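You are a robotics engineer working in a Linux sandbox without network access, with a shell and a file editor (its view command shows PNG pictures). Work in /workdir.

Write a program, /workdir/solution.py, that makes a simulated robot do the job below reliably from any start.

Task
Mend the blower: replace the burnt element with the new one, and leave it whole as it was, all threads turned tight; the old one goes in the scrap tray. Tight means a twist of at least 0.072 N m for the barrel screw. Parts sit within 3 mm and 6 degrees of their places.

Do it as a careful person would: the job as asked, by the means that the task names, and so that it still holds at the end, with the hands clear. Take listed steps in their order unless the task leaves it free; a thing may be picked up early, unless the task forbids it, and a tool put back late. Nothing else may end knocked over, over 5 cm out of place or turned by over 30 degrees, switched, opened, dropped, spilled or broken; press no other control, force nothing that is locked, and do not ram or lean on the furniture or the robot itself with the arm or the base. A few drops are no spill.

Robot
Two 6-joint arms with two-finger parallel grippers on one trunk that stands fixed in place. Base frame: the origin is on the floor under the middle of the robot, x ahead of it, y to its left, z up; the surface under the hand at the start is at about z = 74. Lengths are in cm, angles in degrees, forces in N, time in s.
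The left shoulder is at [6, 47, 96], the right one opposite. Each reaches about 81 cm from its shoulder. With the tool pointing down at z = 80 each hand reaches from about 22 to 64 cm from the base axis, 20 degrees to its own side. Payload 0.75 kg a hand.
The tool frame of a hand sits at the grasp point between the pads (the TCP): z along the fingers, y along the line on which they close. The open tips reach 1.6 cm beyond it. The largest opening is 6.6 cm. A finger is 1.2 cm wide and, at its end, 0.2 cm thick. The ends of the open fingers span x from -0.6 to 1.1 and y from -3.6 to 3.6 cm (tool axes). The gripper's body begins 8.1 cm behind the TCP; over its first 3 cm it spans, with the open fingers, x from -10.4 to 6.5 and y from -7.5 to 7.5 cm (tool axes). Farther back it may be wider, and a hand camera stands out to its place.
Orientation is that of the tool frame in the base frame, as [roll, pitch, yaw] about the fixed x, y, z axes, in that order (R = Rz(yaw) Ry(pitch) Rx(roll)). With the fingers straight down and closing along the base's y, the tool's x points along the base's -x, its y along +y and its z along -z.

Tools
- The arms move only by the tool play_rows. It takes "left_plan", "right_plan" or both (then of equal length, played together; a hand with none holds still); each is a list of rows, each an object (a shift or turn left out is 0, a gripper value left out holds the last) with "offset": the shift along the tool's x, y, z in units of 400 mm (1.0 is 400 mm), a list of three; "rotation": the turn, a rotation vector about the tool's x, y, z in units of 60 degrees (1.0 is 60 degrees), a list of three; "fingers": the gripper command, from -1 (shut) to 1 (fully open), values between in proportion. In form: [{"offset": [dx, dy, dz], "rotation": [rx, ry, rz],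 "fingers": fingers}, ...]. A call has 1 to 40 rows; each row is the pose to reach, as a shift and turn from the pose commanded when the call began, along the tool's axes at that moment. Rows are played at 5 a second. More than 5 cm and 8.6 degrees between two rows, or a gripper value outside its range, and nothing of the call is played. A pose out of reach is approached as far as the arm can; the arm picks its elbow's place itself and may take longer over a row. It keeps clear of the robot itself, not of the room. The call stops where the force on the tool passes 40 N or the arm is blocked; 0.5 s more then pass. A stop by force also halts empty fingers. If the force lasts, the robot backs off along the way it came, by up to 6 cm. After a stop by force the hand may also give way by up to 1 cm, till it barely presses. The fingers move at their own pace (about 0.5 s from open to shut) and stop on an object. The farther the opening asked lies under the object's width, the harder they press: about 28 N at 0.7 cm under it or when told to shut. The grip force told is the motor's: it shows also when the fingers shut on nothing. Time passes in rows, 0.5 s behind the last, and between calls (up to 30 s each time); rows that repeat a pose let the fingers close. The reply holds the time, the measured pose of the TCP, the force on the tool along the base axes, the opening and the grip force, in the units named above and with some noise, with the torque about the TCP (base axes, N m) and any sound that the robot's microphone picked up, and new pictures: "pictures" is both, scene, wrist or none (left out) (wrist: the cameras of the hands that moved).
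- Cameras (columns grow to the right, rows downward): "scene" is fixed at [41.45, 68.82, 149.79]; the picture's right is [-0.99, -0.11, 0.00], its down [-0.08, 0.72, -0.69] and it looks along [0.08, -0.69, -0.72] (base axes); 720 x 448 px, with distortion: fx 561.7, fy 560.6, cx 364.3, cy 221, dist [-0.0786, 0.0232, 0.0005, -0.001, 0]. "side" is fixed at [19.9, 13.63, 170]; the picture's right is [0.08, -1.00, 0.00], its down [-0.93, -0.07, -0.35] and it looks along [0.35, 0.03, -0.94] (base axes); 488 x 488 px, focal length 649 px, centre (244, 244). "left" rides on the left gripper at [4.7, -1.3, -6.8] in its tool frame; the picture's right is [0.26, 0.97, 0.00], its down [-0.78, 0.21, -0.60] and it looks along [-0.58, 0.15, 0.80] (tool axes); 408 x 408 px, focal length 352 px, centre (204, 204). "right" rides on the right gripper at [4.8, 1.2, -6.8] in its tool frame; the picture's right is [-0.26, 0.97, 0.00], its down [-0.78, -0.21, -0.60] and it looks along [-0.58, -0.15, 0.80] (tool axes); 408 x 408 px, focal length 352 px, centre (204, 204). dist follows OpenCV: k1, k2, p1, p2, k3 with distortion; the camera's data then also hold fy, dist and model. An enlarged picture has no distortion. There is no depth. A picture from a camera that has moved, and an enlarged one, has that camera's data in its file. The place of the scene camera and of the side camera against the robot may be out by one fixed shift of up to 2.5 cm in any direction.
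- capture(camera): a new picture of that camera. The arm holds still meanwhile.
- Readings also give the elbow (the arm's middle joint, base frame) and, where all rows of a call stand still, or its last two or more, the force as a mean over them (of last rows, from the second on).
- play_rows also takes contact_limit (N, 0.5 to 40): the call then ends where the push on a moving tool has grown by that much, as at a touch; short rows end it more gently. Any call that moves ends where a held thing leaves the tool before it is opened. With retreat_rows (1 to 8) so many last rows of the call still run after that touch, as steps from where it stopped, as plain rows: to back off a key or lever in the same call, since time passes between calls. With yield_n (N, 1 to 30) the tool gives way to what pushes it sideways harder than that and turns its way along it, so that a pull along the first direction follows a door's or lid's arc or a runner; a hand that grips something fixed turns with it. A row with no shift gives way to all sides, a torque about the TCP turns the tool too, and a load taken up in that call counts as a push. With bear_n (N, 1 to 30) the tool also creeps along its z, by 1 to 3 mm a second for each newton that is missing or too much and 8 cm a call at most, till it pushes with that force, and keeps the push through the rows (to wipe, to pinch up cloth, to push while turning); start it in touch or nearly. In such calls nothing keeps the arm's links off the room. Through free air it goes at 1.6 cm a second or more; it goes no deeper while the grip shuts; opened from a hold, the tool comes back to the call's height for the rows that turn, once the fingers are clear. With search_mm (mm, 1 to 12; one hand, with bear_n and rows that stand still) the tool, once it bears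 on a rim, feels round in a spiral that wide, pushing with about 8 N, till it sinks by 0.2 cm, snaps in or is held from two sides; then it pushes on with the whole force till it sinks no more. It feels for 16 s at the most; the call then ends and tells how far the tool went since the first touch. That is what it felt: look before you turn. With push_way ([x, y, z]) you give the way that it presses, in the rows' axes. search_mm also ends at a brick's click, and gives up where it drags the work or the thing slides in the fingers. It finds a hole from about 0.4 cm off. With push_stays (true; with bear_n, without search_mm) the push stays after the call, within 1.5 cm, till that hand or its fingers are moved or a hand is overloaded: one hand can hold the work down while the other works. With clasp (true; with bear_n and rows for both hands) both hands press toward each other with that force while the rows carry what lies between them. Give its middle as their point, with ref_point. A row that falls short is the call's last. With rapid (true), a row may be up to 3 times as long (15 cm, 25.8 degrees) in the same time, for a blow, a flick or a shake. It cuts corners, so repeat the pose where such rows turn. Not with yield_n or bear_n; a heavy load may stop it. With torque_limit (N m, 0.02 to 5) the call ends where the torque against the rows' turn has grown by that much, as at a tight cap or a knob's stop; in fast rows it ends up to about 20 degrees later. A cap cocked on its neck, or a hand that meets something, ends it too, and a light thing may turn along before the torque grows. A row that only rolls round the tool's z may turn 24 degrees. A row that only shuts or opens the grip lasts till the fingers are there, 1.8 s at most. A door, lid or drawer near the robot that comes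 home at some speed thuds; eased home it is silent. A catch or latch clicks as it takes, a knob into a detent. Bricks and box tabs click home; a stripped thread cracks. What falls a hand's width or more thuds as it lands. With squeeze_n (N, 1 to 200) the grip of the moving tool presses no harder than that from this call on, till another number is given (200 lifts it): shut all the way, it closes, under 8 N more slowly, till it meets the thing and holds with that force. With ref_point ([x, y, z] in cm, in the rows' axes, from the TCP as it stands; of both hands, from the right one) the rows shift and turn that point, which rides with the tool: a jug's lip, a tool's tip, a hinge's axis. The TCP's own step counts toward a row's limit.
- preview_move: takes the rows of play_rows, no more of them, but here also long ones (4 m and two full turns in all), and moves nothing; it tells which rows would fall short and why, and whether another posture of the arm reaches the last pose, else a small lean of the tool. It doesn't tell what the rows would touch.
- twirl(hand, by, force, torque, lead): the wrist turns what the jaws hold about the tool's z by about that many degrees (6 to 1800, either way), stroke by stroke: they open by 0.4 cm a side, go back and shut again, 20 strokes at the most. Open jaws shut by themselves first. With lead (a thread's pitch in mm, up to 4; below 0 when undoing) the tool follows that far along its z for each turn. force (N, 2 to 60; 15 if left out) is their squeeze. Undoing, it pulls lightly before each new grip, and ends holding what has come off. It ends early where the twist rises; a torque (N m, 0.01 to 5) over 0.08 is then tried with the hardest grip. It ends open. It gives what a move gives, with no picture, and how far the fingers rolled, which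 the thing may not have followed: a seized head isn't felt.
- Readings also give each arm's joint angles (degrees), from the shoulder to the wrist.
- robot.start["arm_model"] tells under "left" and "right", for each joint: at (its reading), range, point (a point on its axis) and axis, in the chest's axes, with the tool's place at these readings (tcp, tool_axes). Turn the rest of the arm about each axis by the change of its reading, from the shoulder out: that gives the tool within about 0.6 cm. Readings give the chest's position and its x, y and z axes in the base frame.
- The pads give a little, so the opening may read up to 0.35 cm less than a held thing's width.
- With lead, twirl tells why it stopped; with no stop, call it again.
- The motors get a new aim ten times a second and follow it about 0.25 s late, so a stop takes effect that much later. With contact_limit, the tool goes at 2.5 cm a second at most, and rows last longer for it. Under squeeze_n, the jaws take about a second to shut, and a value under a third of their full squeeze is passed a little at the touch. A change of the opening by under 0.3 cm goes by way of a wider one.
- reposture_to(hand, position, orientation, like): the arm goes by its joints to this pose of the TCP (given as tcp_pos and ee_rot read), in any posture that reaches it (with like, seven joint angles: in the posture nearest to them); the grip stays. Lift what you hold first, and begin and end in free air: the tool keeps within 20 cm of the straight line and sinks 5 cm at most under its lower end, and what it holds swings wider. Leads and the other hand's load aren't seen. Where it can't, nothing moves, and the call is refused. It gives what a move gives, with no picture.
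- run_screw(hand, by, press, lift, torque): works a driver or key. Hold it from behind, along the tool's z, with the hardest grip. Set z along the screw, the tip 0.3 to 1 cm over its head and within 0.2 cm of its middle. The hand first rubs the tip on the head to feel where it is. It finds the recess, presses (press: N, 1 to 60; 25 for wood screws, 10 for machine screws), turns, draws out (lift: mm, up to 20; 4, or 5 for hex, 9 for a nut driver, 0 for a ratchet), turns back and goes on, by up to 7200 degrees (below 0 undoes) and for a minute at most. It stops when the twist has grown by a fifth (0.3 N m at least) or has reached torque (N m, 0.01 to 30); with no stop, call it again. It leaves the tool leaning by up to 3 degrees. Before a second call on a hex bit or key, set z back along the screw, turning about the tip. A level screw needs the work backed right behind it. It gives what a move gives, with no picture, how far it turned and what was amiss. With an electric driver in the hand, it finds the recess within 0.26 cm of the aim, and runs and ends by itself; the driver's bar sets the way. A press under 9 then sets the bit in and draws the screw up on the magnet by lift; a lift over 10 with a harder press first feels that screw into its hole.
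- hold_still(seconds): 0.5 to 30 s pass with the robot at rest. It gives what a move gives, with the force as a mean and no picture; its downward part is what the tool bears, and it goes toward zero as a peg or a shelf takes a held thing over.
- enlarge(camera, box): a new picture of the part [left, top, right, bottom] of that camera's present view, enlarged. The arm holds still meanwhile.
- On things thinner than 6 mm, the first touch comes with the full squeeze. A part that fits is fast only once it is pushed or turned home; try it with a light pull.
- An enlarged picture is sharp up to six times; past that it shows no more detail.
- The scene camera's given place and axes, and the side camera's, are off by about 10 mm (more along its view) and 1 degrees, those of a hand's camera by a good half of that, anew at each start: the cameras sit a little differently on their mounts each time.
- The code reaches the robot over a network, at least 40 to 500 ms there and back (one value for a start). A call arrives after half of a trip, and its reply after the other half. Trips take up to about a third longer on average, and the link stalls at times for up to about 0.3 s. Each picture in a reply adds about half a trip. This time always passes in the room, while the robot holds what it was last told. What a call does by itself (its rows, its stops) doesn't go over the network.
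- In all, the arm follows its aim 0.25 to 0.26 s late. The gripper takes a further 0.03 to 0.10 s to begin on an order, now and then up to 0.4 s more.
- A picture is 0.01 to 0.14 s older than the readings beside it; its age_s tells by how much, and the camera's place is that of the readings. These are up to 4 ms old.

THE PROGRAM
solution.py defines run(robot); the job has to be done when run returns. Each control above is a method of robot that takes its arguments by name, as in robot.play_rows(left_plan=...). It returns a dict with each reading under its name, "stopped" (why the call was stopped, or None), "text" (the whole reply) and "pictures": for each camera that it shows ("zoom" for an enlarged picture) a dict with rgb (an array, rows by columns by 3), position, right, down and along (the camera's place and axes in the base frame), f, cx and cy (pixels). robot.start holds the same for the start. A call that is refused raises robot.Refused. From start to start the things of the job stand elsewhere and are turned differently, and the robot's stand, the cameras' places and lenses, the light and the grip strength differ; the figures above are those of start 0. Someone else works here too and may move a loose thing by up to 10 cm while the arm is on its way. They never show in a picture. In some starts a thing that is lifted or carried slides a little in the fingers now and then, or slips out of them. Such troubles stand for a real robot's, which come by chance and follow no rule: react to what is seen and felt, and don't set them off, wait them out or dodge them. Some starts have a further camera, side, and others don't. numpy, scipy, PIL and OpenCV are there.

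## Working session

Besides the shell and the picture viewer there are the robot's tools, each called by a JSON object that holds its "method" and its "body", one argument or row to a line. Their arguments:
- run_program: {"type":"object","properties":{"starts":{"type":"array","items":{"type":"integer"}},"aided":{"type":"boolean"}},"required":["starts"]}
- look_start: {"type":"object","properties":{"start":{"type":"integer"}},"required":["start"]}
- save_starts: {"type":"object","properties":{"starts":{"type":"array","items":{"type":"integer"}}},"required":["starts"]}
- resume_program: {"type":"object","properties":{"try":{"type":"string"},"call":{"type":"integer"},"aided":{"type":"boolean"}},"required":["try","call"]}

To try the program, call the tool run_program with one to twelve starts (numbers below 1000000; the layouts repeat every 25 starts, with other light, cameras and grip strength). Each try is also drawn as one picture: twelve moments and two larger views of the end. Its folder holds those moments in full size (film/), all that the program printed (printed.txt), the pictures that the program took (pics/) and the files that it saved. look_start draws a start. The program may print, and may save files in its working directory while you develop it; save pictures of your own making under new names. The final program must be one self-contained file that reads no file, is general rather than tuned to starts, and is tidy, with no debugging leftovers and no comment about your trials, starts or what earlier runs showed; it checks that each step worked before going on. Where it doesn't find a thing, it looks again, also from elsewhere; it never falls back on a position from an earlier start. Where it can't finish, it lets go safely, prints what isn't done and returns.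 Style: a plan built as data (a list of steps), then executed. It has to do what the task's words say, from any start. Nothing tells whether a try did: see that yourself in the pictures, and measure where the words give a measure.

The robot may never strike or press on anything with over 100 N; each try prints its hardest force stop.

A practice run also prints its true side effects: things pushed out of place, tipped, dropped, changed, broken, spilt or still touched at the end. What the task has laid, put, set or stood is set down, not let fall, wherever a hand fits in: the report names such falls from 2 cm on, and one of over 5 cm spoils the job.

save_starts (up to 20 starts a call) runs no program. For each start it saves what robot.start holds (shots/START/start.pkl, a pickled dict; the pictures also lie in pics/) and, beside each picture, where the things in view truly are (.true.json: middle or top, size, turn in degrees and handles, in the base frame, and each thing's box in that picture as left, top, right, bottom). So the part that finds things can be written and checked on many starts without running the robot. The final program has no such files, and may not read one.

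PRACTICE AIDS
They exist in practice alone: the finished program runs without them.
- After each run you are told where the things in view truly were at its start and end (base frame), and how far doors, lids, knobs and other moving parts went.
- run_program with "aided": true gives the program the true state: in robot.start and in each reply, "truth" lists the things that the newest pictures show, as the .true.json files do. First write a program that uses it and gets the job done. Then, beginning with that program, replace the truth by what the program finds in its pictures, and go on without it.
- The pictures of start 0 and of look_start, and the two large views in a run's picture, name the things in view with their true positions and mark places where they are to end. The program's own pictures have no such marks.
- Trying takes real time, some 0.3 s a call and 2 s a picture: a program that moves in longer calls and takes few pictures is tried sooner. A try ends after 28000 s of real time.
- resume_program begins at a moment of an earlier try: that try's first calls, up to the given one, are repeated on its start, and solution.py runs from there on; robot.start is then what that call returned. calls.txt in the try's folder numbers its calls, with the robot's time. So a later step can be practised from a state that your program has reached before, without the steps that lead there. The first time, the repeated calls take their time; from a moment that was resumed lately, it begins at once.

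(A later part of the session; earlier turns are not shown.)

```bash
cd /workdir; cat dev/src/f_world.py dev/src/g_room.py dev/src/h_look.py
```

```text
# ---------------------------------------------------------------- what is known

def play_about(pivot, effect):
    """Restates shifts and turns about a pivot (the columns) as shifts and turns about the origin."""
    return np.vstack([effect[:3] + np.radians(np.cross(pivot, effect[3:].T)).T, effect[3:]])


class Thing:
    """A rigid thing. Its pose is held in the frame of its parent: a thing, an arm, or the base (None)."""

    def __init__(self, name, model, slot):
        self.name, self.model, self.slot = name, model, slot
        self.parent = self.p = self.R = None


class World:
    """One Kalman filter over the errors of both arms and the poses of all things."""

    ARM_SPREAD = np.r_[1, 2, 2.5, 2, 2.5, 2, 0, [0.008] * 4, 0, 0.35, 0.35, 0.8, [0.45] * 3, [0.08] * 3, [0.15] * 3]
    JITTER = np.diag(vec(0.008, 0.008, 0.02, 0.03, 0.03, 0.03) ** 2)

    def __init__(self, link):
        self.link = link
        self.left, self.right = self.arms = Arm(link, "left"), Arm(link, "right")
        self.slots = {arm: slice(k * ARM_ERRORS, (k + 1) * ARM_ERRORS) for k, arm in enumerate(self.arms)}
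        self.things = {name: Thing(name, model, slice(2 * ARM_ERRORS + 6 * k, 2 * ARM_ERRORS + 6 * k + 6))
                       for k, (name, model) in enumerate(MODELS.items())}
        self.spread = np.diag(np.r_[self.ARM_SPREAD, self.ARM_SPREAD, np.zeros(6 * len(MODELS))] ** 2)
        self.joints = {arm: arm.q for arm in self.arms}
        self.mounts = {}
        for arm in self.arms:
            p, R = arm.pose()
            at, axes = self.camera_as_read(link.robot.start["pictures"][arm.side])
            self.mounts[arm] = R.T @ (at - p), R.T @ axes

    def __getitem__(self, name):
        return self.things[name]

    def riders(self, parent):
        return [thing for thing in self.things.values() if thing.parent is parent]

    @staticmethod
    def camera_as_read(picture):
        return vec(*picture["position"]), orthonormal(np.c_[picture["right"], picture["down"], picture["along"]])

    def put(self, thing, parent, p, R, spread, pivot=ORIGIN):
        """Starts afresh on a thing: its pose in its parent's frame, and how unsure that is."""
        thing.parent, thing.p, thing.R = parent, np.array(p, float), R
        self.spread[thing.slot, :] = self.spread[:, thing.slot] = 0
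        self.loosen(thing, spread, pivot)

    def loosen(self, thing, spread, pivot=ORIGIN, axes=UPRIGHT):
        """Allows that a thing has shifted, and turned about a point of its own (in its parent's axes)."""
        effect = play_about(thing.R @ pivot, np.kron(np.eye(2), axes) * spread)
        self.spread[thing.slot, thing.slot] += effect @ effect.T

    def doubt_arms(self):
        """Allows that the hands are not quite where they were thought to be."""
        for slot in self.slots.values():
            local = np.arange(slot.start, slot.stop)[LOCAL]
            self.spread[local, local] += (3 * self.ARM_SPREAD[LOCAL]) ** 2

    def relative(self, item, base):
        """The present pose of a thing or a hand in the frame of another."""
        self.catch_up()
        (p, R), (at, axes) = self.pose(item), self.pose(base)
        return axes.T @ (p - at), axes.T @ R

    def place_of(self, item, point=ORIGIN):
        p, R = self.relative(item, None)
        return p + R @ point

    def catch_up(self, arm=None, q=None):
        """Takes in the arms' readings. What was learnt of one posture fades as an arm leaves it."""
        for each in self.arms:
            joints = q if each is arm else each.q
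            kept = np.exp(-norm((joints - self.joints[each]) * [1, 1, 1, 0.5, 0.5, 0.03]) / 40)
            local = np.arange(self.slots[each].start, self.slots[each].stop)[LOCAL]
            each.errors[LOCAL] *= kept
            self.spread[local, :] *= kept
            self.spread[:, local] *= kept
            self.spread[local, local] += (1 - kept ** 2) * self.ARM_SPREAD[LOCAL] ** 2
            self.joints[each] = joints

    def pose(self, item, change=None):
        """The pose of a thing or a hand in the base frame, if the state were changed so."""
        change = np.zeros(len(self.spread)) if change is None else change
        if item is None:
            return np.zeros(3), np.eye(3)
        if isinstance(item, Arm):
            return item.pose_at(self.joints[item], item.errors + change[self.slots[item]])
        at, axes = self.pose(item.parent, change)
        own = change[item.slot]
        return at + axes @ (item.p + own[:3]), axes @ turn(own[3:]) @ item.R

    def camera(self, arm, change=None):
        change = np.zeros(len(self.spread)) if change is None else change
        p, R = self.pose(arm, change)
        error = (arm.errors + change[self.slots[arm]])[MOUNT]
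        at, axes = self.mounts[arm]
        return p + R @ (at + axes @ error[:3]), R @ axes @ turn(error[3:])

    def seen_from(self, viewer, item, change=None):
        """The pose of a thing or a hand before an arm's camera, or on another thing."""
        p, R = self.pose(item, change)
        eye, axes = (self.camera if isinstance(viewer, Arm) else self.pose)(viewer, change)
        return axes.T @ (p - eye), axes.T @ R

    def sensitivity(self, viewer, item, change=0):
        """That pose, how it changes with the state, and how unsure it is."""
        change = change + np.zeros(len(self.spread))
        p, R = self.seen_from(viewer, item, change)
        owners, A = set(), np.zeros((6, len(change)))
        for link in (viewer, item):
            while link is not None:
                owners.add(link)
                link = getattr(link, "parent", None)
        for owner in owners:
            slot = self.slots[owner] if isinstance(owner, Arm) else owner.slot
            for k in range(slot.start, slot.stop):
                probe = change.copy()
                probe[k] += 1e-3
                at, axes = self.seen_from(viewer, item, probe)
                skew = axes @ R.T
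                A[:, k] = np.r_[at - p, np.degrees([skew[2, 1], skew[0, 2], skew[1, 0]])] / 1e-3
        return p, R, A, A @ self.spread @ A.T + self.JITTER

    def screen(self, arm, view, but):
        """The faces of all else that may hide something from this camera."""
        def faces(item, model):
            p, R = self.seen_from(arm, item)
            quads = model.quads[model.solid & model.facing(-R.T @ p)] @ R.T + p
            pixels = view.project(quads)
            return quads[np.all((pixels.max(axis=1) > -25) & (pixels.min(axis=1) < view.size + 25), axis=1)
                         & (quads[..., 2].max(axis=1) > 0.5)
                         | (quads[..., 2].min(axis=1) < 0.5) & (quads[..., 2].max(axis=1) > 0.5)]

        things = [faces(thing, thing.model) for thing in self.things.values() if thing.p is not None and thing is not but]
        hands = [faces(hand, hand_model(hand.gap)) for hand in self.arms if hand is not but]
        return Screen(np.concatenate([NO_SCREEN.things, *things]), np.concatenate(hands))

    def accept(self, arm, picture):
        """Makes a hand camera's picture the present one."""
        at, axes = self.camera_as_read(picture)
        R = axes @ self.mounts[arm][1].T
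        self.catch_up(arm, arm.chain.polish(at - R @ self.mounts[arm][0], R, arm.q, damping=1e-3))
        return View(picture)

    def snap(self, arm, around=None, width=None):
        """A new picture; with a point and a width in cm, an enlarged one of that part."""
        if around is None:
            return self.accept(arm, self.link.call("capture", camera=arm.side)["pictures"][arm.side])
        self.catch_up()
        whole = View(self.link.robot.start["pictures"][arm.side])
        eye, axes = self.camera(arm)
        point = axes.T @ (around - eye)
        half = np.clip(whole.f * width / 2 / max(point[2], 1), 35, whole.size.min() / 2)
        middle = np.clip(whole.project(point), half, whole.size - half)
        box = np.r_[middle - half, middle + half].round().astype(int).tolist()
        return self.accept(arm, self.link.call("enlarge", camera=arm.side, box=box)["pictures"]["zoom"])

    def learn(self, viewer, item, place, axes, information):
        """Takes in a new estimate of a pose, and the information that has gone into it."""
        change = np.zeros(len(self.spread))
        for _ in range(2):
            p, R, A, spread = self.sensitivity(viewer, item, change)
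            gain = np.linalg.solve(spread, A @ self.spread).T
            step = np.r_[place - p, rotvec(axes @ R.T)]
            change = gain @ (step + A @ change)
            if norm(step) < 1:
                break
        self.spread -= gain @ (spread - np.linalg.inv(np.linalg.inv(spread) + information)) @ gain.T
        self.spread = (self.spread + self.spread.T) / 2
        for arm in self.arms:
            arm.errors += change[self.slots[arm]]
        for thing in self.things.values():
            if thing.p is not None:
                thing.p, thing.R = thing.p + change[thing.slot][:3], turn(change[thing.slot][3:]) @ thing.R

    def touch(self, thing, base, place, within):
        """Learns that a thing's origin is at this place on another, within so much along each axis."""
        p, R, _, spread = self.sensitivity(base, thing)
        information = np.diag(np.r_[1 / np.square(within), ORIGIN])
        step = np.linalg.solve(np.linalg.inv(spread) + information, information @ np.r_[place - p, ORIGIN])
        self.learn(base, thing, p + step[:3], turn(step[3:]) @ R, information)

    def match(self, arm, view, item):
        """Fits a thing, or a hand's fingers, in a picture: the share of its edges found, and what that tells."""
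        model = hand_model(item.gap) if isinstance(item, Arm) else item.model
        p, R, _, spread = self.sensitivity(arm, item)
        step, narrowed, found, _ = view.fit(model, p, R, spread, self.screen(arm, view, item))
        lesson = p + step[:3], turn(step[3:]) @ R, np.linalg.inv(narrowed) - np.linalg.inv(spread)
        return found if step @ np.linalg.solve(spread, step) < 45 else 0, lesson

    def observe(self, arm, view, item):
        """Learns from a picture of an item if enough of it is found; returns the share of its edges found."""
        found, lesson = self.match(arm, view, item)
        if found > 0.4:
            self.learn(arm, item, *lesson)
        return found

    def make_out(self, arm, view, thing, plays, pivot, needed, guesses=((0, 0, 0),)):
        """Learns from a picture of a thing that may have moved about a point of its own; returns whether it shows.

        It tries each of the plays, with each guess of a slide, a roll, and a swing about its parent's y.
        """
        before, best, state = (thing.p, thing.R, self.spread), needed - 0.08, None
        for (slide, roll, sway), play in itertools.product(guesses, plays):
            R = turn(Y * sway) @ thing.R @ turn(Z * roll)
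            thing.p, thing.R, self.spread = thing.p + thing.R @ pivot + R @ (slide * Z - pivot), R, self.spread.copy()
            self.loosen(thing, play, pivot)
            found, lesson = self.match(arm, view, thing)
            if found > best + 0.08:
                best, state, chosen = found, (thing.p, thing.R, self.spread), lesson
            thing.p, thing.R, self.spread = before
            if best > 0.78:
                break
        if state:
            thing.p, thing.R, self.spread = state
            self.learn(arm, thing, *chosen)
        return state is not None

    def find(self, arm, view, thing, rests, places, depth=0.25):
        """Searches a picture for a thing that rests on the mat, at one of these places in its parent's frame.

        The rests list the ways it may rest: the height of its middle, and its axes.
        """
        base, base_axes = self.seen_from(arm, thing.parent)
        model, screen = thing.model, self.screen(arm, view, thing)
        scores = np.array([view.scan(model, base + (places + height * Z - R @ model.middle) @ base_axes.T, base_axes @ R)
                           for height, R in rests])
        spread = vec(0.5 + depth / 2, 0.5 + depth / 2, depth, 1 + 2 * depth, 1 + 2 * depth, 6)
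        best, pose = 1.15, None
        for _ in range(6):
            way, place = np.unravel_index(scores.argmax(), scores.shape)
            height, R = rests[way]
            p = places[place] + height * Z - R @ model.middle
            at, axes = base + base_axes @ p, base_axes @ R
            effect = np.kron(np.eye(2), base_axes) @ play_about(R @ model.middle, np.diag(spread))
            step, _, found, _ = view.fit(model, at, axes, effect @ effect.T, screen)
            merit = found + view.likeness(model, at + step[:3], turn(step[3:]) @ axes, screen)
            if merit > best:
                best, pose = merit, (p + base_axes.T @ step[:3] * (1, 1, 0), turn(base_axes.T @ step[3:] * Z) @ R)
            alike = [norm(rotvec(R.T @ other)) < 50 for _, other in rests]
            scores[np.ix_(alike, np.linalg.norm(places - places[place], axis=1) < 2.5)] = 0
        if pose:
            self.put(thing, thing.parent, *pose, spread, model.middle)
        return pose is not None

    def pin_scores(self, arm, view, thing, flips):
        """How well an element's pins show for each way of turning it about its middle."""
        p, R = self.seen_from(arm, thing)
        model, screen, scores = thing.model, self.screen(arm, view, thing), []
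        for flip in flips:
            at, axes = p + R @ (model.middle - flip @ model.middle), R @ flip
            body = model.quads[model.facing(-axes.T @ at) & (model.quads[..., 2].min(axis=1) >= 0)] @ axes.T + at
            _, _, found, count = view.fit(PINS, at, axes, np.diag(vec(0.04, 0.04, 0.04, 1, 1, 1) ** 2),
                                          Screen(np.concatenate([screen.things, body]), screen.hands))
            scores.append(found * count / (count + 30))
        return np.array(scores)


# ---------------------------------------------------------------- keeping clear

class Room:
    """The free space round one hand and what it holds, as it is now."""

    def __init__(self, world, arm, gap=None, but=()):
        world.catch_up()
        self.arm = arm
        self.own, others = [hand_model(arm.gap if gap is None else gap).cloud], [np.full((1, 3), 999.0)]
        for thing in world.things.values():
            if thing.p is None or thing in but:
                continue
            p, R = (thing.p, thing.R) if thing.parent is arm else world.pose(thing)
            (self.own if thing.parent is arm else others).append(thing.model.cloud @ R.T + p)
        for hand in world.arms:
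            if hand is not arm and hand not in but:
                p, R = world.pose(hand)
                others.append(hand_model(hand.gap).cloud @ R.T + p)
        self.floor = TABLE_HEIGHT
        if world["board"].p is not None:
            p, R = world.pose(world["board"])
            self.floor = p[2]
            others.append(BEYOND_MAT @ R.T + p)
        self.own, self.others = np.vstack(self.own), cKDTree(np.vstack(others))

    def clearance(self, p, R, most=3.0):
        """The least distance to another thing, with the tool at this pose."""
        return min(self.others.query(self.own @ R.T + p, distance_upper_bound=most)[0].min(), most)

    def height(self, p, R):
        return (self.own @ R[2]).min() + p[2] - self.floor

    def is_free(self, stops, margin):
        """Whether the way through these joint angles is free; its ends may be as tight as they are."""
        ends = [self.arm.pose_at(q) for q in (stops[0], stops[-1])]
        room = [min(self.clearance(*end), self.height(*end)) for end in ends]
        for a, b in zip(stops, stops[1:]):
            count = int(np.abs((b - a) * (1, 1, 1, 0.4, 0.5, 0.25)).max() / 2) + 2
            for share in np.linspace(0, 1, count):
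                p, R = self.arm.pose_at(a + (b - a) * share)
                needed = min([margin] + [0.85 * free + 0.15 * norm(p - end[0]) for free, end in zip(room, ends)])
                if min(self.clearance(p, R, margin), self.height(p, R)) < needed:
                    return False
        return True

    def aloft(self, q, lift, back):
        """Joint angles for the same axes, higher up and nearer to the shoulder."""
        p, R = self.arm.pose_at(q)
        inward = unit((self.arm.chain.shoulder - p) * (1, 1, 0))
        for extra in range(0, 30, 2):
            raised = self.arm.joints_for(p + lift * Z + (back + extra) * inward, R, q)
            if raised is not None:
                return raised
        return q

    def route(self, goal):
        """Joint angles through which the hand gets to the goal without touching anything."""
        start = self.arm.q
        for margin in (2.5, 1.2):
            for rise, fall, back in ((0, 0, 0), (5, 0, 0), (0, 5, 0), (5, 5, 0), (12, 0, 0), (0, 12, 0), (12, 12, 0),
                                     (3, 3, 10), (22, 5, 0), (5, 22, 0), (12, 12, 12), (22, 22, 0), (22, 22, 12)):
                stops = [start] + [self.aloft(q, lift, back) for q, lift in ((start, rise), (goal, fall)) if lift]
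                if self.is_free(stops + [goal], margin):
                    return stops[1:] + [goal]
        raise Trouble(f"there is no free way for the {self.arm.side} hand")


# ---------------------------------------------------------------- looking

def standing(name, yaws=(0,), foot=0.0):
    return [(foot + MODELS[name].middle[2], turn(Z * yaw)) for yaw in yaws]


def lying(height, yaws, rise=0.0):
    return [(height, frame(heading(yaw) + rise * Z, Z)) for yaw in yaws]


def disc(centre, radius):
    """Places all over the level round a centre."""
    steps = np.arange(-radius, radius, 0.55)
    return np.array([(centre[0] + x, centre[1] + y, 0) for x in steps for y in steps if np.hypot(x, y) < radius])


# The ways in which each thing may rest on the mat.
RESTS = {"driver": lying(1.35, range(0, 360, 9), rise=0.044), "tray": standing("tray", range(0, 180, 10)),
         "blower": standing("blower", range(0, 360, 9), PLATE_HEIGHT),
         "new element": lying(1.15, range(0, 180, 15)), "burnt element": lying(1.15, range(0, 180, 15)),
         "barrel": standing("barrel", range(0, 180, 15)), "sleeve": standing("sleeve"),
         "guard": standing("guard"), "nozzle": standing("nozzle")}
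# The stack from the inside out, with the height of each part's foot over the plate.
SEATS = {"burnt element": 0, "new element": 0, "sleeve": 0, "barrel": 0, "guard": 0, "nozzle": 6.9}
SHIFTED = vec(0.4, 0.4, 0.02, 0.1, 0.1, 4)
WELL_SEEN = 0.55


class Eyes:
    """Moves the hands through free air and finds things with their cameras."""

    def __init__(self, robot):
        self.link = Link(robot)
        self.world = World(self.link)
        self.left, self.right = self.world.arms
        self.board, self.blower = self.world["board"], self.world["blower"]
        self.last_seen = {"blower": (0, 0), "tray": (4, -26), "driver": (-9, -24), "new element": (4, -14)}

    def travel(self, arm, p, R, about=ORIGIN):
        """Takes a point of the tool to p, round whatever is in the way."""
        R = arm.leaned(p, R, about)
        for stop in Room(self.world, arm).route(arm.reach(p - R @ about, R)):
            arm.sweep(stop)

    def stand_by(self, arm):
        spot = arm.chain.shoulder + vec(24, -0.4 * arm.chain.shoulder[1], 10)
        if norm(arm.pose()[0] - spot) > 6:
            self.travel(arm, spot, downward(bearing(arm.chain.shoulder - spot)))

    def face(self, arm, target, distance, side=0, tilt=0):
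        """Aims a hand's camera at a point: from the shoulder's side, or from so many degrees round it."""
        at, axes = self.world.mounts[arm]
        sight = at + distance * axes @ unit(vec(0, -0.2, 1))
        room = Room(self.world, arm)
        for detour in (0, 30, -30, 60, -60, 100, -100):
            R = downward(bearing(arm.chain.shoulder - target) + side + detour) @ turn(Y * tilt)
            R = arm.leaned(target, R, sight)
            p = target - R @ sight
            if arm.joints_for(p, R) is not None and min(room.clearance(p, R), room.height(p, R)) > 1.5:
                return self.travel(arm, p, R)
        raise Trouble(f"the {arm.side} camera cannot be aimed at {np.round(target)}")

    def nearer_arm(self, target):
        """The free hand that is nearer to a point; the other one is taken out of its way."""
        free = [arm for arm in self.world.arms if self.held_by(arm) is None] or self.world.arms
        chosen = min(free, key=lambda arm: norm(arm.chain.shoulder - target))
        self.stand_by(self.other(chosen))
        return chosen

    def other(self, arm):
        return self.right if arm is self.left else self.left

    def held_by(self, arm):
        return next(iter(self.world.riders(arm)), None)

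    def see(self, arm, *items, around=None, width=None):
        """Takes a picture and learns from it; returns how much of the last item was found."""
        self.view = self.world.snap(arm, around, width)
        return [self.world.observe(arm, self.view, item) for item in items if self.is_known(item)][-1]

    @staticmethod
    def is_known(item):
        return isinstance(item, Arm) or item.p is not None

    def learn_mount(self, hand):
        """The fingers, at several openings, tell how the camera sits on the hand."""
        arm = getattr(self, hand)
        if arm is self.left:
            self.stand_by(self.right)
        for side in (0, 50, -50):
            self.face(arm, vec(44, 0.3 * arm.chain.shoulder[1], TABLE_HEIGHT), 44, side)
            found = []
            for opening in (3.2, 1.4, arm.OPENING):
                arm.set_fingers(opening)
                found.append(self.see(arm, arm))
            if min(found) > WELL_SEEN:
                return
        raise Trouble(f"the {arm.side} camera does not show its fingers clearly")

    def find_kit(self):
        world, arm = self.world, self.left
        rests = [(TABLE_HEIGHT + height, R) for height, R in RESTS["blower"]]
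        for x, y, side in ((45, 16, 0), (45, 16, -50), (45, 34, 0), (45, -2, 0), (30, 16, 0), (58, 16, 0)):
            self.face(arm, vec(x, y, TABLE_HEIGHT + 4), 44, side)
            view = world.snap(arm)
            if world.find(arm, view, self.blower, rests, disc((x, y), 20), depth=1.2):
                world.put(self.board, None, self.blower.p - PLATE_HEIGHT * Z, self.blower.R, (2, 2, 0.7, 0.1, 0.1, 3))
                world.put(self.blower, self.board, PLATE_HEIGHT * Z, UPRIGHT, (0.4, 0.4, 0.02, 0.03, 0.03, 3))
                for name, height in SEATS.items():
                    if name != "new element":
                        world.put(world[name], self.blower, height * Z, UPRIGHT, (0.04, 0.04, 0.03, 0.3, 0.3, 1))
                if all(world.observe(arm, view, thing) > 0.5 for thing in (self.blower, self.board)):
                    return
                for thing in world.things.values():
                    thing.parent = thing.p = None
        raise Trouble("the blower is not to be seen")

    def look_over(self, spot, distance, side):
        """Looks at a spot of the mat with the nearer hand's camera; returns that arm, or None if it cannot."""
        target = self.world.place_of(self.board, spot)
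        arm = self.nearer_arm(target)
        try:
            self.face(arm, target, distance, side, 15)
        except Trouble:
            return None
        self.see(arm, self.blower, self.board)
        return arm

    def seek(self, thing):
        """Searches the mat for a thing, first where it was last; a find has to show from a second side, too."""
        world, near, mistaken = self.world, self.last_seen[thing.name], [(999, 999, 0)]
        lookouts = [(*near[:2], 0), (*near[:2], 70), (0, 12, 0), (3, -18, -60), (-8, -22, 0), (0, 30, 0),
                    (6, 8, 80), (-8, 4, -70), (6, -32, 0)]
        thing.parent, thing.model = self.board, SKETCHES.get(thing.name, thing.model)
        room = Room(world, self.left, but=(self.board, self.right, thing, *world.riders(thing)))
        last = thing.p, thing.R
        for x, y, side in lookouts:
            arm = self.look_over(vec(x, y, 1), 38, side)
            (p, R), places = world.pose(self.board), disc((x, y), 17)
            free = (room.others.query((places + Z) @ R.T + p)[0] > 1) & (cKDTree(mistaken).query(places)[0] > 3)
            if arm and world.find(arm, self.view, thing, RESTS[thing.name], places[free]):
                if abs(thing.R[2, 2]) < 0.5:
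                    world.loosen(thing, (0, 0, 0, 0, 0, 10), axes=thing.R)
                world.observe(arm, self.view, thing)
                middle = thing.p + thing.R @ thing.model.middle
                arm = self.look_over(middle, 30, side - 50)
                if arm and world.make_out(arm, self.view, thing, [SHIFTED / 2], thing.model.middle, WELL_SEEN):
                    return
                mistaken.append(middle * (1, 1, 0))
                thing.p, thing.R = last
        raise Trouble(f"the {thing.name} is not to be seen")

    def find(self, name):
        if self.world[name].p is None:
            self.seek(self.world[name])

    def forget(self, thing):
        """Gives up what was believed of a thing, so that it is sought afresh."""
        p, R = self.world.relative(thing, self.board)
        self.last_seen[thing.name] = p + R @ thing.model.middle
        thing.parent, thing.p = self.board, None

    def lose(self, thing, why):
        self.forget(thing)
        raise Trouble(f"the {thing.name} {why}")

    def check_blower(self):
        """Looks at the blower from afar, and seeks it if it is not where it was."""
        self.stand_by(self.right)
        self.face(self.left, self.world.place_of(self.blower), 34, 0, 15)
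        self.world.loosen(self.blower, SHIFTED)
        if self.see(self.left, self.board, self.blower) < WELL_SEEN:
            self.seek(self.blower)

    def check_on(self, arm, thing, play=SHIFTED):
        """Looks at a thing that was left alone for a while, and learns where it is now."""
        self.see(arm, self.blower, self.board)
        if not self.world.make_out(arm, self.view, thing, (play, 3 * play), thing.model.middle, WELL_SEEN):
            self.lose(thing, "is not where it was")

    def find_pins(self, thing):
        """Learns from close by at which end of a lying element its pins are, and how they are rolled."""
        world, middle, thing.model = self.world, thing.model.middle, SKETCHES[thing.name]
        flips = [turn(X * end) @ turn(Z * roll) for end in (0, 180) for roll in range(0, 180, 12)]
        arm, scores = self.nearer_arm(world.place_of(thing, middle)), 0
        for side in (0, 60, -60, 120):
            self.face(arm, world.place_of(thing, middle), 19, side, 10)
            self.check_on(arm, thing)
            self.see(arm, thing, around=world.place_of(thing, middle), width=10)
            scores = scores + world.pin_scores(arm, self.view, thing, flips)
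            worse, better = sorted(np.reshape(scores, (2, -1)).max(axis=1))
            if better > 2 * worse + 0.7:
                flip, thing.model = flips[scores.argmax()], MODELS[thing.name]
                world.put(thing, self.board, thing.p + thing.R @ (middle - flip @ middle), thing.R @ flip,
                          (0.1, 0.1, 0.05, 1, 1, 1), middle)
                world.loosen(thing, (0, 0, 0, 0, 0, 6), axes=thing.R)
                world.observe(arm, self.view, thing)
                return
        self.lose(thing, "does not show its pins")

    def survey(self):
        """Learns from several views of the kit where the arms truly are."""
        world = self.world
        views = {self.left: ((0, -8, 34, 60, 0), (0, 10, 34, -80, 25), (0, 0, 30, 110, 15), (-4, 4, 28, 0, 20)),
                 self.right: ((0, -12, 40, 0, 0), (-6, -22, 30, 70, 20), (-2, -18, 30, -70, 5))}
        for arm in world.arms:
            found = []
            for x, y, distance, side, tilt in views[arm]:
                self.face(arm, world.place_of(self.board, vec(x, y, 4)), distance, side, tilt)
                found.append(self.see(arm, self.blower, self.board))
                for name in ("guard", "nozzle"):
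                    world.observe(arm, self.view, world[name])
            self.stand_by(arm)
            if max(found) < WELL_SEEN:
                raise Trouble(f"the {arm.side} camera does not show the kit")
```

```bash
cd /workdir; cat dev/src/i_hands.py
```

```text
# ---------------------------------------------------------------- handling

# How far above its foot a thing is gripped from behind and from the side,
# the opening that the jaws then read, and how hard they squeeze.
Hold = collections.namedtuple("Hold", "behind beside width squeeze")
HOLDS = {"nozzle": Hold(2.55, 1.3, 3.15, 200), "guard": Hold(5.0, 4.2, 4.35, 20), "barrel": Hold(6.2, 2.8, 3.2, 15),
         "sleeve": Hold(4.2, 0.9, 2.75, 4), "burnt element": Hold(3.9, 0.75, 2.15, 25),
         "new element": Hold(3.9, 0.75, 2.15, 25), "driver": Hold(12.85, 10.9, 2.4, 200)}
# The play of a thing in the jaws, as a rule and after it has slid; and the larger slides, rolls and swings.
IN_JAWS = vec(0.1, 0.04, 0.1, 0.7, 1.5, 0.7)
SLID = vec(0.5, 0.05, 0.7, 1, 9, 7)
SLIPS = list(itertools.product((0, -1.5, 1.5), (0, 30, -30, 60), (0, 18, -18, 40, -40)))


class Hands(Eyes):
    """Picks things up, passes them from hand to hand and sets them down.

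    The left hand holds things from behind, along their axis; the right one from the side.
    """

    def __init__(self, robot):
        super().__init__(robot)
        self.taken_from = {}

    def aim(self, thing, base, p, R, point=ORIGIN):
        """What gives a held thing this pose on a base: a place, the tool's axes, and the tool's point for it."""
        at, axes = self.world.relative(base, None)
        return at + axes @ (p + R @ point), axes @ R @ thing.R.T, thing.p + thing.R @ point

    @staticmethod
    def grip_point(thing):
        """The point of a held thing's axis that is nearest to the TCP, in the thing's frame."""
        return Z * (-thing.p @ thing.R[:, 2])

    def back_off(self, arm):
        """Draws a hand back along its fingers until it is clear of everything."""
        room, (p, R) = Room(self.world, arm), arm.pose()
        for distance in range(16):
            goal = p - distance * R[:, 2]
            if min(room.clearance(goal, R), room.height(goal, R)) > 1.3:
                break
        if distance:
            arm.move(goal - 0.5 * R[:, 2], R, step=1.5)

    def close_in(self, arm, grip, look, back, aside=0):
        """Brings the open jaws to a grip from this far back, and to the camera's side; looks on the way."""
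        p, R = grip()
        self.travel(arm, p + R @ vec(aside, 0, -back), R)
        for rest in (2.5, 0):
            look(rest)
            p, R = grip()
            arm.go(p - rest * R[:, 2], R, within=0.1, step=2)
        look(None)
        arm.settle(*grip(), within=0.07)

    def shut(self, arm, thing):
        """Shuts the jaws on a thing, which from then on rides with the hand."""
        hold = HOLDS[thing.name]
        p, R = self.world.relative(thing, arm)
        arm.set_fingers(0, 6, squeeze_n=hold.squeeze)
        if abs(arm.gap - hold.width) > 0.45:
            arm.set_fingers(hold.width + 1.5)
            raise Trouble(f"the jaws missed the {thing.name}")
        point = Z * (-p @ R[:, 2])
        centred = swing(R[:, 2], R[:, 2] * (1, 0, 1)) @ R
        self.world.put(thing, arm, (p + R @ point) * (1, 0, 1) - centred @ point, centred, IN_JAWS, point)

    @staticmethod
    def is_gripped(thing):
        return thing.parent.gap > HOLDS[thing.name].width - 0.7

    def regard(self, thing, play=IN_JAWS):
        """Learns how a held thing sits in the jaws."""
        arm, world, pivot = thing.parent, self.world, self.grip_point(thing)
        if not self.is_gripped(thing):
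            self.lose(thing, "has left the jaws")
        self.view = world.snap(arm)
        if not (world.make_out(arm, self.view, thing, (play, SLID), pivot, WELL_SEEN)
                or world.make_out(arm, self.view, thing, [SLID], pivot, WELL_SEEN + 0.1, SLIPS)):
            raise Trouble(f"the {thing.name} does not show in the jaws")

    def release(self, thing, base, p, R, spread):
        """Opens the jaws on a thing that now rests on a base, and takes the hand away."""
        arm = thing.parent
        arm.set_fingers(arm.OPENING if abs(thing.R[2, 2]) > 0.8 else arm.gap + 1.2, 3)
        self.world.put(thing, base, p, R, spread, thing.model.middle)
        self.back_off(arm)

    def grip_from_above(self, thing, look):
        """The left hand grips a standing thing."""
        arm, world, height = self.left, self.world, HOLDS[thing.name].behind
        camera = heading(bearing(arm.chain.shoulder - world.place_of(thing)))
        if thing.name == "barrel":
            camera = along(world.relative(thing, None)[1][:, 0], camera)

        def grip():
            p, R = world.relative(thing, None)
            return p + R[:, 2] * height, frame(-R[:, 2], camera)

        arm.set_fingers(arm.OPENING)
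        self.close_in(arm, grip, look, thing.model.top - height + 6, 5)
        self.shut(arm, thing)

    def pick_standing(self, thing):
        self.stand_by(self.right)
        self.grip_from_above(thing, lambda rest: self.check_on(self.left, thing, SHIFTED * (1 if rest else 0.2)))
        self.back_off(self.left)
        self.regard(thing)

    def grip_from_side(self, room, thing, height, way):
        """The grip on a lying thing with the fingertips just off the mat, the camera toward its foot or top."""
        p, R = self.world.relative(thing, None)
        point = p + R[:, 2] * height
        axes = room.arm.leaned(point, frame(R[:, 2] * R[2, 2] - Z, -way * R[:, 2]), ORIGIN)
        return point + axes[:, 2] * min(room.height(point, axes) - 0.15, 0) / -axes[2, 2], axes

    def pick_lying(self, thing):
        """Picks a thing up from the side: if it can be done, so that it is ready to be handed over."""
        world, hold, choices = self.world, HOLDS[thing.name], []
        opening = hold.width + 1.6
        if thing.name == "new element":
            self.find_pins(thing)
        for arm in world.arms:
            room = Room(world, arm, opening, but=(thing, self.other(arm)))
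            for height, way in itertools.product(hold.beside + vec(0, 1.9, 3.4), (1, -1)):
                p, R = self.grip_from_side(room, thing, height, way)
                q, lean = arm.joints_for(p, R), angle_between(R[:, 2], -Z)
                if q is not None and abs(q[5]) < 165 and lean < 40:
                    ready = arm is self.right and way == 1 and height == hold.beside and lean < 11
                    merit = 10 * room.clearance(p, R, 0.5) + 2 * ready - 0.1 * lean - 0.1 * abs(height - thing.model.top / 2)
                    choices.append((merit, room, height, way))
        if not choices:
            raise Trouble(f"the {thing.name} is out of reach")
        _, room, height, way = max(choices, key=lambda choice: choice[0])
        arm = room.arm
        self.stand_by(self.other(arm))
        arm.set_fingers(arm.OPENING)

        def look(rest):
            self.check_on(arm, thing, SHIFTED * (1 if rest else 0.2))
            if rest == 0:
                arm.set_fingers(opening)

        self.close_in(arm, lambda: self.grip_from_side(room, thing, height, way), look, 11)
        rested = world.relative(thing, self.board)
        self.shut(arm, thing)
        self.taken_from.setdefault(thing.name, rested)
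        p, R = arm.pose()
        arm.move(p + 2.5 * Z, R, step=1)
        self.regard(thing)

    def lowered(self, room, thing, p, R, floor):
        """The aim at which a held thing, or else a fingertip, meets the floor."""
        at, axes, about = self.aim(thing, self.board, p, R, thing.model.middle)
        for _ in range(3):
            at = at + Z * (floor - room.height(at - axes @ about, axes))
            axes = room.arm.leaned(at, axes, about)
        return at, axes, about

    def set_down(self, thing, p, R, floor=0.0, look=()):
        """Sets a held thing down in this pose on the board; returns with the hand clear of it."""
        arm, world = thing.parent, self.world
        for height in (6, 1.5):
            at, axes, about = self.lowered(Room(world, arm), thing, p, R, floor)
            (self.travel if height > 2 else Arm.go)(arm, at + height * Z, axes, about)
            self.regard(thing)
            for other in (self.blower, self.board):
                world.observe(arm, self.view, other)
            for other in look:
                if not world.make_out(arm, self.view, other, [SHIFTED / 2], other.model.middle, 0.4):
                    self.lose(other, "is not where it was")
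        room = Room(world, arm, arm.gap + 1.2)
        at, axes, about = self.lowered(room, thing, p, R, floor)
        arm.go(at + 0.5 * Z, axes, about, within=0.1, step=1)
        arm.nudge(at + 0.1 * Z, axes, about)
        arm.nudge(at - 0.25 * Z, axes, about, free=False)
        here, turned = world.relative(thing, self.board)
        middle = here + turned @ thing.model.middle
        rested = swing(turned[:, 2], R[:, 2]) @ turned
        middle[2] = (p + R @ thing.model.middle)[2]
        self.release(thing, self.board, middle - rested @ thing.model.middle, rested, (0.2, 0.2, 0.03, 0.3, 0.3, 2))

    def free_spots(self, arm, merit):
        """Places on the mat, best first: clear of other things, and as the merit of their true place says."""
        room = Room(self.world, arm, but=self.world.arms)
        spots = np.array([(x, y, 0) for x in range(-14, 12, 2) for y in range(-36, 37, 2)], float)
        p, R = self.world.relative(self.board, None)
        places = spots @ R.T + p
        return spots[np.argsort([-merit(place, free) for place, free in zip(places, room.others.query(places + Z)[0])])]

    def park(self, thing):
        """Stands the thing in the left hand on a free place of the mat, turned as it is."""
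        shoulder = self.left.chain.shoulder
        spot = self.free_spots(self.left, lambda place, free: min(free, 10)
                               - 0.03 * max(abs(norm((place - shoulder)[:2]) - 41) - 6, 0) ** 2 + 0.02 * place[1])[0]
        R = self.world.relative(thing, self.board)[1]
        self.set_down(thing, spot, swing(R[:, 2], Z) @ R)

    def lay_down(self, thing, spots, floor, suits=lambda p, R: True, look=()):
        """Lays a thing that is held from the side at the first of these spots where the hand fits."""
        arm, world = thing.parent, self.world
        room = Room(world, arm, arm.gap + 1.2, but=[self.other(arm)])
        height, lying_axes = RESTS[thing.name][0]
        up = bearing(-thing.R[2])
        for spot in spots:
            choices = []
            for yaw in range(0, 360, 15):
                R = turn(Z * yaw) @ lying_axes @ turn(-Z * up)
                p = spot + (floor + height) * Z - R @ thing.model.middle
                at, axes, about = self.lowered(room, thing, p, R, floor)
                q = arm.joints_for(at - axes @ about, axes)
                slope = abs(np.degrees(np.arcsin((axes @ thing.R)[2, 2])))
                if q is not None and abs(q[5]) < 150 and slope < 7 and suits(p, R):
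                    choices.append((room.clearance(at - axes @ about, axes, 1.5) - 0.002 * abs(q[5]) - 0.03 * slope, p, R))
            merit, p, R = max(choices, key=lambda choice: choice[0], default=(0, None, None))
            if merit > 0.7:
                return self.set_down(thing, p, R, floor, look)
        raise Trouble(f"there is no place to lay the {thing.name}")

    def lay_handily(self, thing):
        """Lays a thing down where the right hand can pick it up well."""
        arm, right = thing.parent, self.right.chain.shoulder
        self.stand_by(self.other(arm))

        def merit(place, free):
            return (min(free, 5) - 0.4 * max(norm((place - right)[:2]) - 56, 0)
                    - 0.2 * max(norm((place - arm.chain.shoulder)[:2]) - 56, 0))

        def suits(p, R):
            at, axes = self.world.relative(self.board, None)
            return angle_between(-axes @ R[:, 2], (right - at - axes @ p) * (1, 1, 0)) < 125

        self.lay_down(thing, self.free_spots(arm, merit)[:40], 0, suits)

    def meeting(self, thing):
        """The pose in which the holder offers a thing: upright, over the mat, where both hands have room."""
        world, left, right, hold = self.world, self.left, self.right, HOLDS[thing.name]
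        holder, best = thing.parent, (-np.inf, None)
        rooms = {arm: Room(world, arm, but=world.arms) for arm in world.arms}
        for x, y in itertools.product((-13, -9, -5), range(-32, 1, 3)):
            spot = world.place_of(self.board, vec(x, y, 15))
            axis = unit(Z + 0.2 * heading(bearing(left.chain.shoulder - spot)))
            ahead = heading(bearing(spot - right.chain.shoulder))
            ahead = ahead - Z * (ahead @ axis) / axis[2]
            across = along(np.cross(axis, ahead), left.chain.shoulder - spot)
            poses = {right: (spot, frame(ahead, -axis)), left: (spot + (hold.behind - hold.beside) * axis, frame(-axis, across))}
            ends = [(arm, p - back * R[:, 2], R) for arm, (p, R) in poses.items()
                    for back in (0, 7 if arm is right else thing.model.top - hold.behind + 5)]
            if all(arm.joints_for(p, R) is not None for arm, p, R in ends):
                merit = (min(rooms[arm].clearance(p, R, 5) for arm, p, R in ends)
                         - 0.1 * norm(spot - left.chain.shoulder) + 0.03 * x)
                best = max(best, (merit, (spot, poses[holder][1])), key=lambda choice: choice[0])
        if best[1] is None:
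            raise Trouble("there is no place for the hands to meet")
        spot, R = best[1]
        return spot, R @ swing(thing.R[:, 2], -X if holder is right else -Z), thing.p + thing.R[:, 2] * hold.beside

    def hand_over(self, thing):
        """Passes a thing to the other hand, whose fingers close crosswise to those that hold it."""
        world, hold, giver = self.world, HOLDS[thing.name], thing.parent
        taker = self.other(giver)
        self.stand_by(taker)
        taker.set_fingers(taker.OPENING)
        self.travel(giver, *self.meeting(thing))
        self.regard(thing)

        def grip():
            (p, R), axes = world.relative(thing, None), giver.pose()[1]
            if taker is self.left:
                return p + R[:, 2] * hold.behind, frame(-R[:, 2], along(axes[:, 1], taker.chain.shoulder - p))
            ahead = frame(R[:, 2], along(axes[:, 1], p - taker.chain.shoulder))[:, 0]
            return p + R[:, 2] * hold.beside - 0.4 * ahead, frame(ahead, -R[:, 2])

        def look(rest):
            self.see(taker, giver)
            plays, pivot = (2 * IN_JAWS, 5 * IN_JAWS), self.grip_point(thing)
            if not world.make_out(taker, self.view, thing, plays, pivot, WELL_SEEN) and rest:
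                raise Trouble(f"the {taker.side} camera does not show the {thing.name}")
            if not rest:
                self.see(giver, thing, taker)

        self.close_in(taker, grip, look, thing.model.top - hold.behind + 5 if taker is self.left else 7)
        self.shut(taker, thing)
        giver.set_fingers(giver.OPENING, 3)
        self.back_off(giver)
        self.regard(thing)
        self.stand_by(giver)

    def is_held_well(self, thing):
        """Whether a thing sits in its hand as that hand is meant to hold it."""
        hold, (x, _, _) = HOLDS[thing.name], thing.p
        if thing.parent is self.right:
            return angle_between(thing.R[:, 2], -X) < 14 and abs(self.grip_point(thing)[2] - hold.beside) < 0.5
        return (angle_between(thing.R[:, 2], -Z) < 9 and abs(self.grip_point(thing)[2] - hold.behind) < 1
                and (thing.name != "driver" or abs(x) < 0.45))

    def locate(self, thing):
        """Finds a thing that is lost. A part of the stack may have fallen onto its seat."""
        if thing.name in SEATS:
            self.check_blower()
            thing.model = MODELS[thing.name]
            self.world.put(thing, self.blower, SEATS[thing.name] * Z, UPRIGHT, (0.05, 0.05, 0.2, 1, 1, 3))
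            if self.see(self.left, thing, around=self.world.place_of(thing, thing.model.middle), width=14) > 0.7:
                return
            thing.p = None
        self.seek(thing)

    def fetch(self, thing, arm):
        """Gets a thing from wherever it is: into the left hand from behind, or the right one from the side."""
        for _ in range(9):
            if thing.p is None:
                self.locate(thing)
            elif thing.parent is self.blower:
                self.pull_off(thing)
            elif thing.parent is self.board:
                (self.pick_standing if thing.R[2, 2] > 0.9 else self.pick_lying)(thing)
            elif self.is_held_well(thing):
                if thing.parent is arm:
                    return
                self.hand_over(thing)
            elif angle_between(thing.R[:, 2], -Z) > 45:
                self.lay_handily(thing)
            elif RESTS[thing.name][0][1][2, 2] > 0.9:
                self.park(thing)
            else:
                self.hand_over(thing)
        raise Trouble(f"the {thing.name} cannot be gripped well")
```

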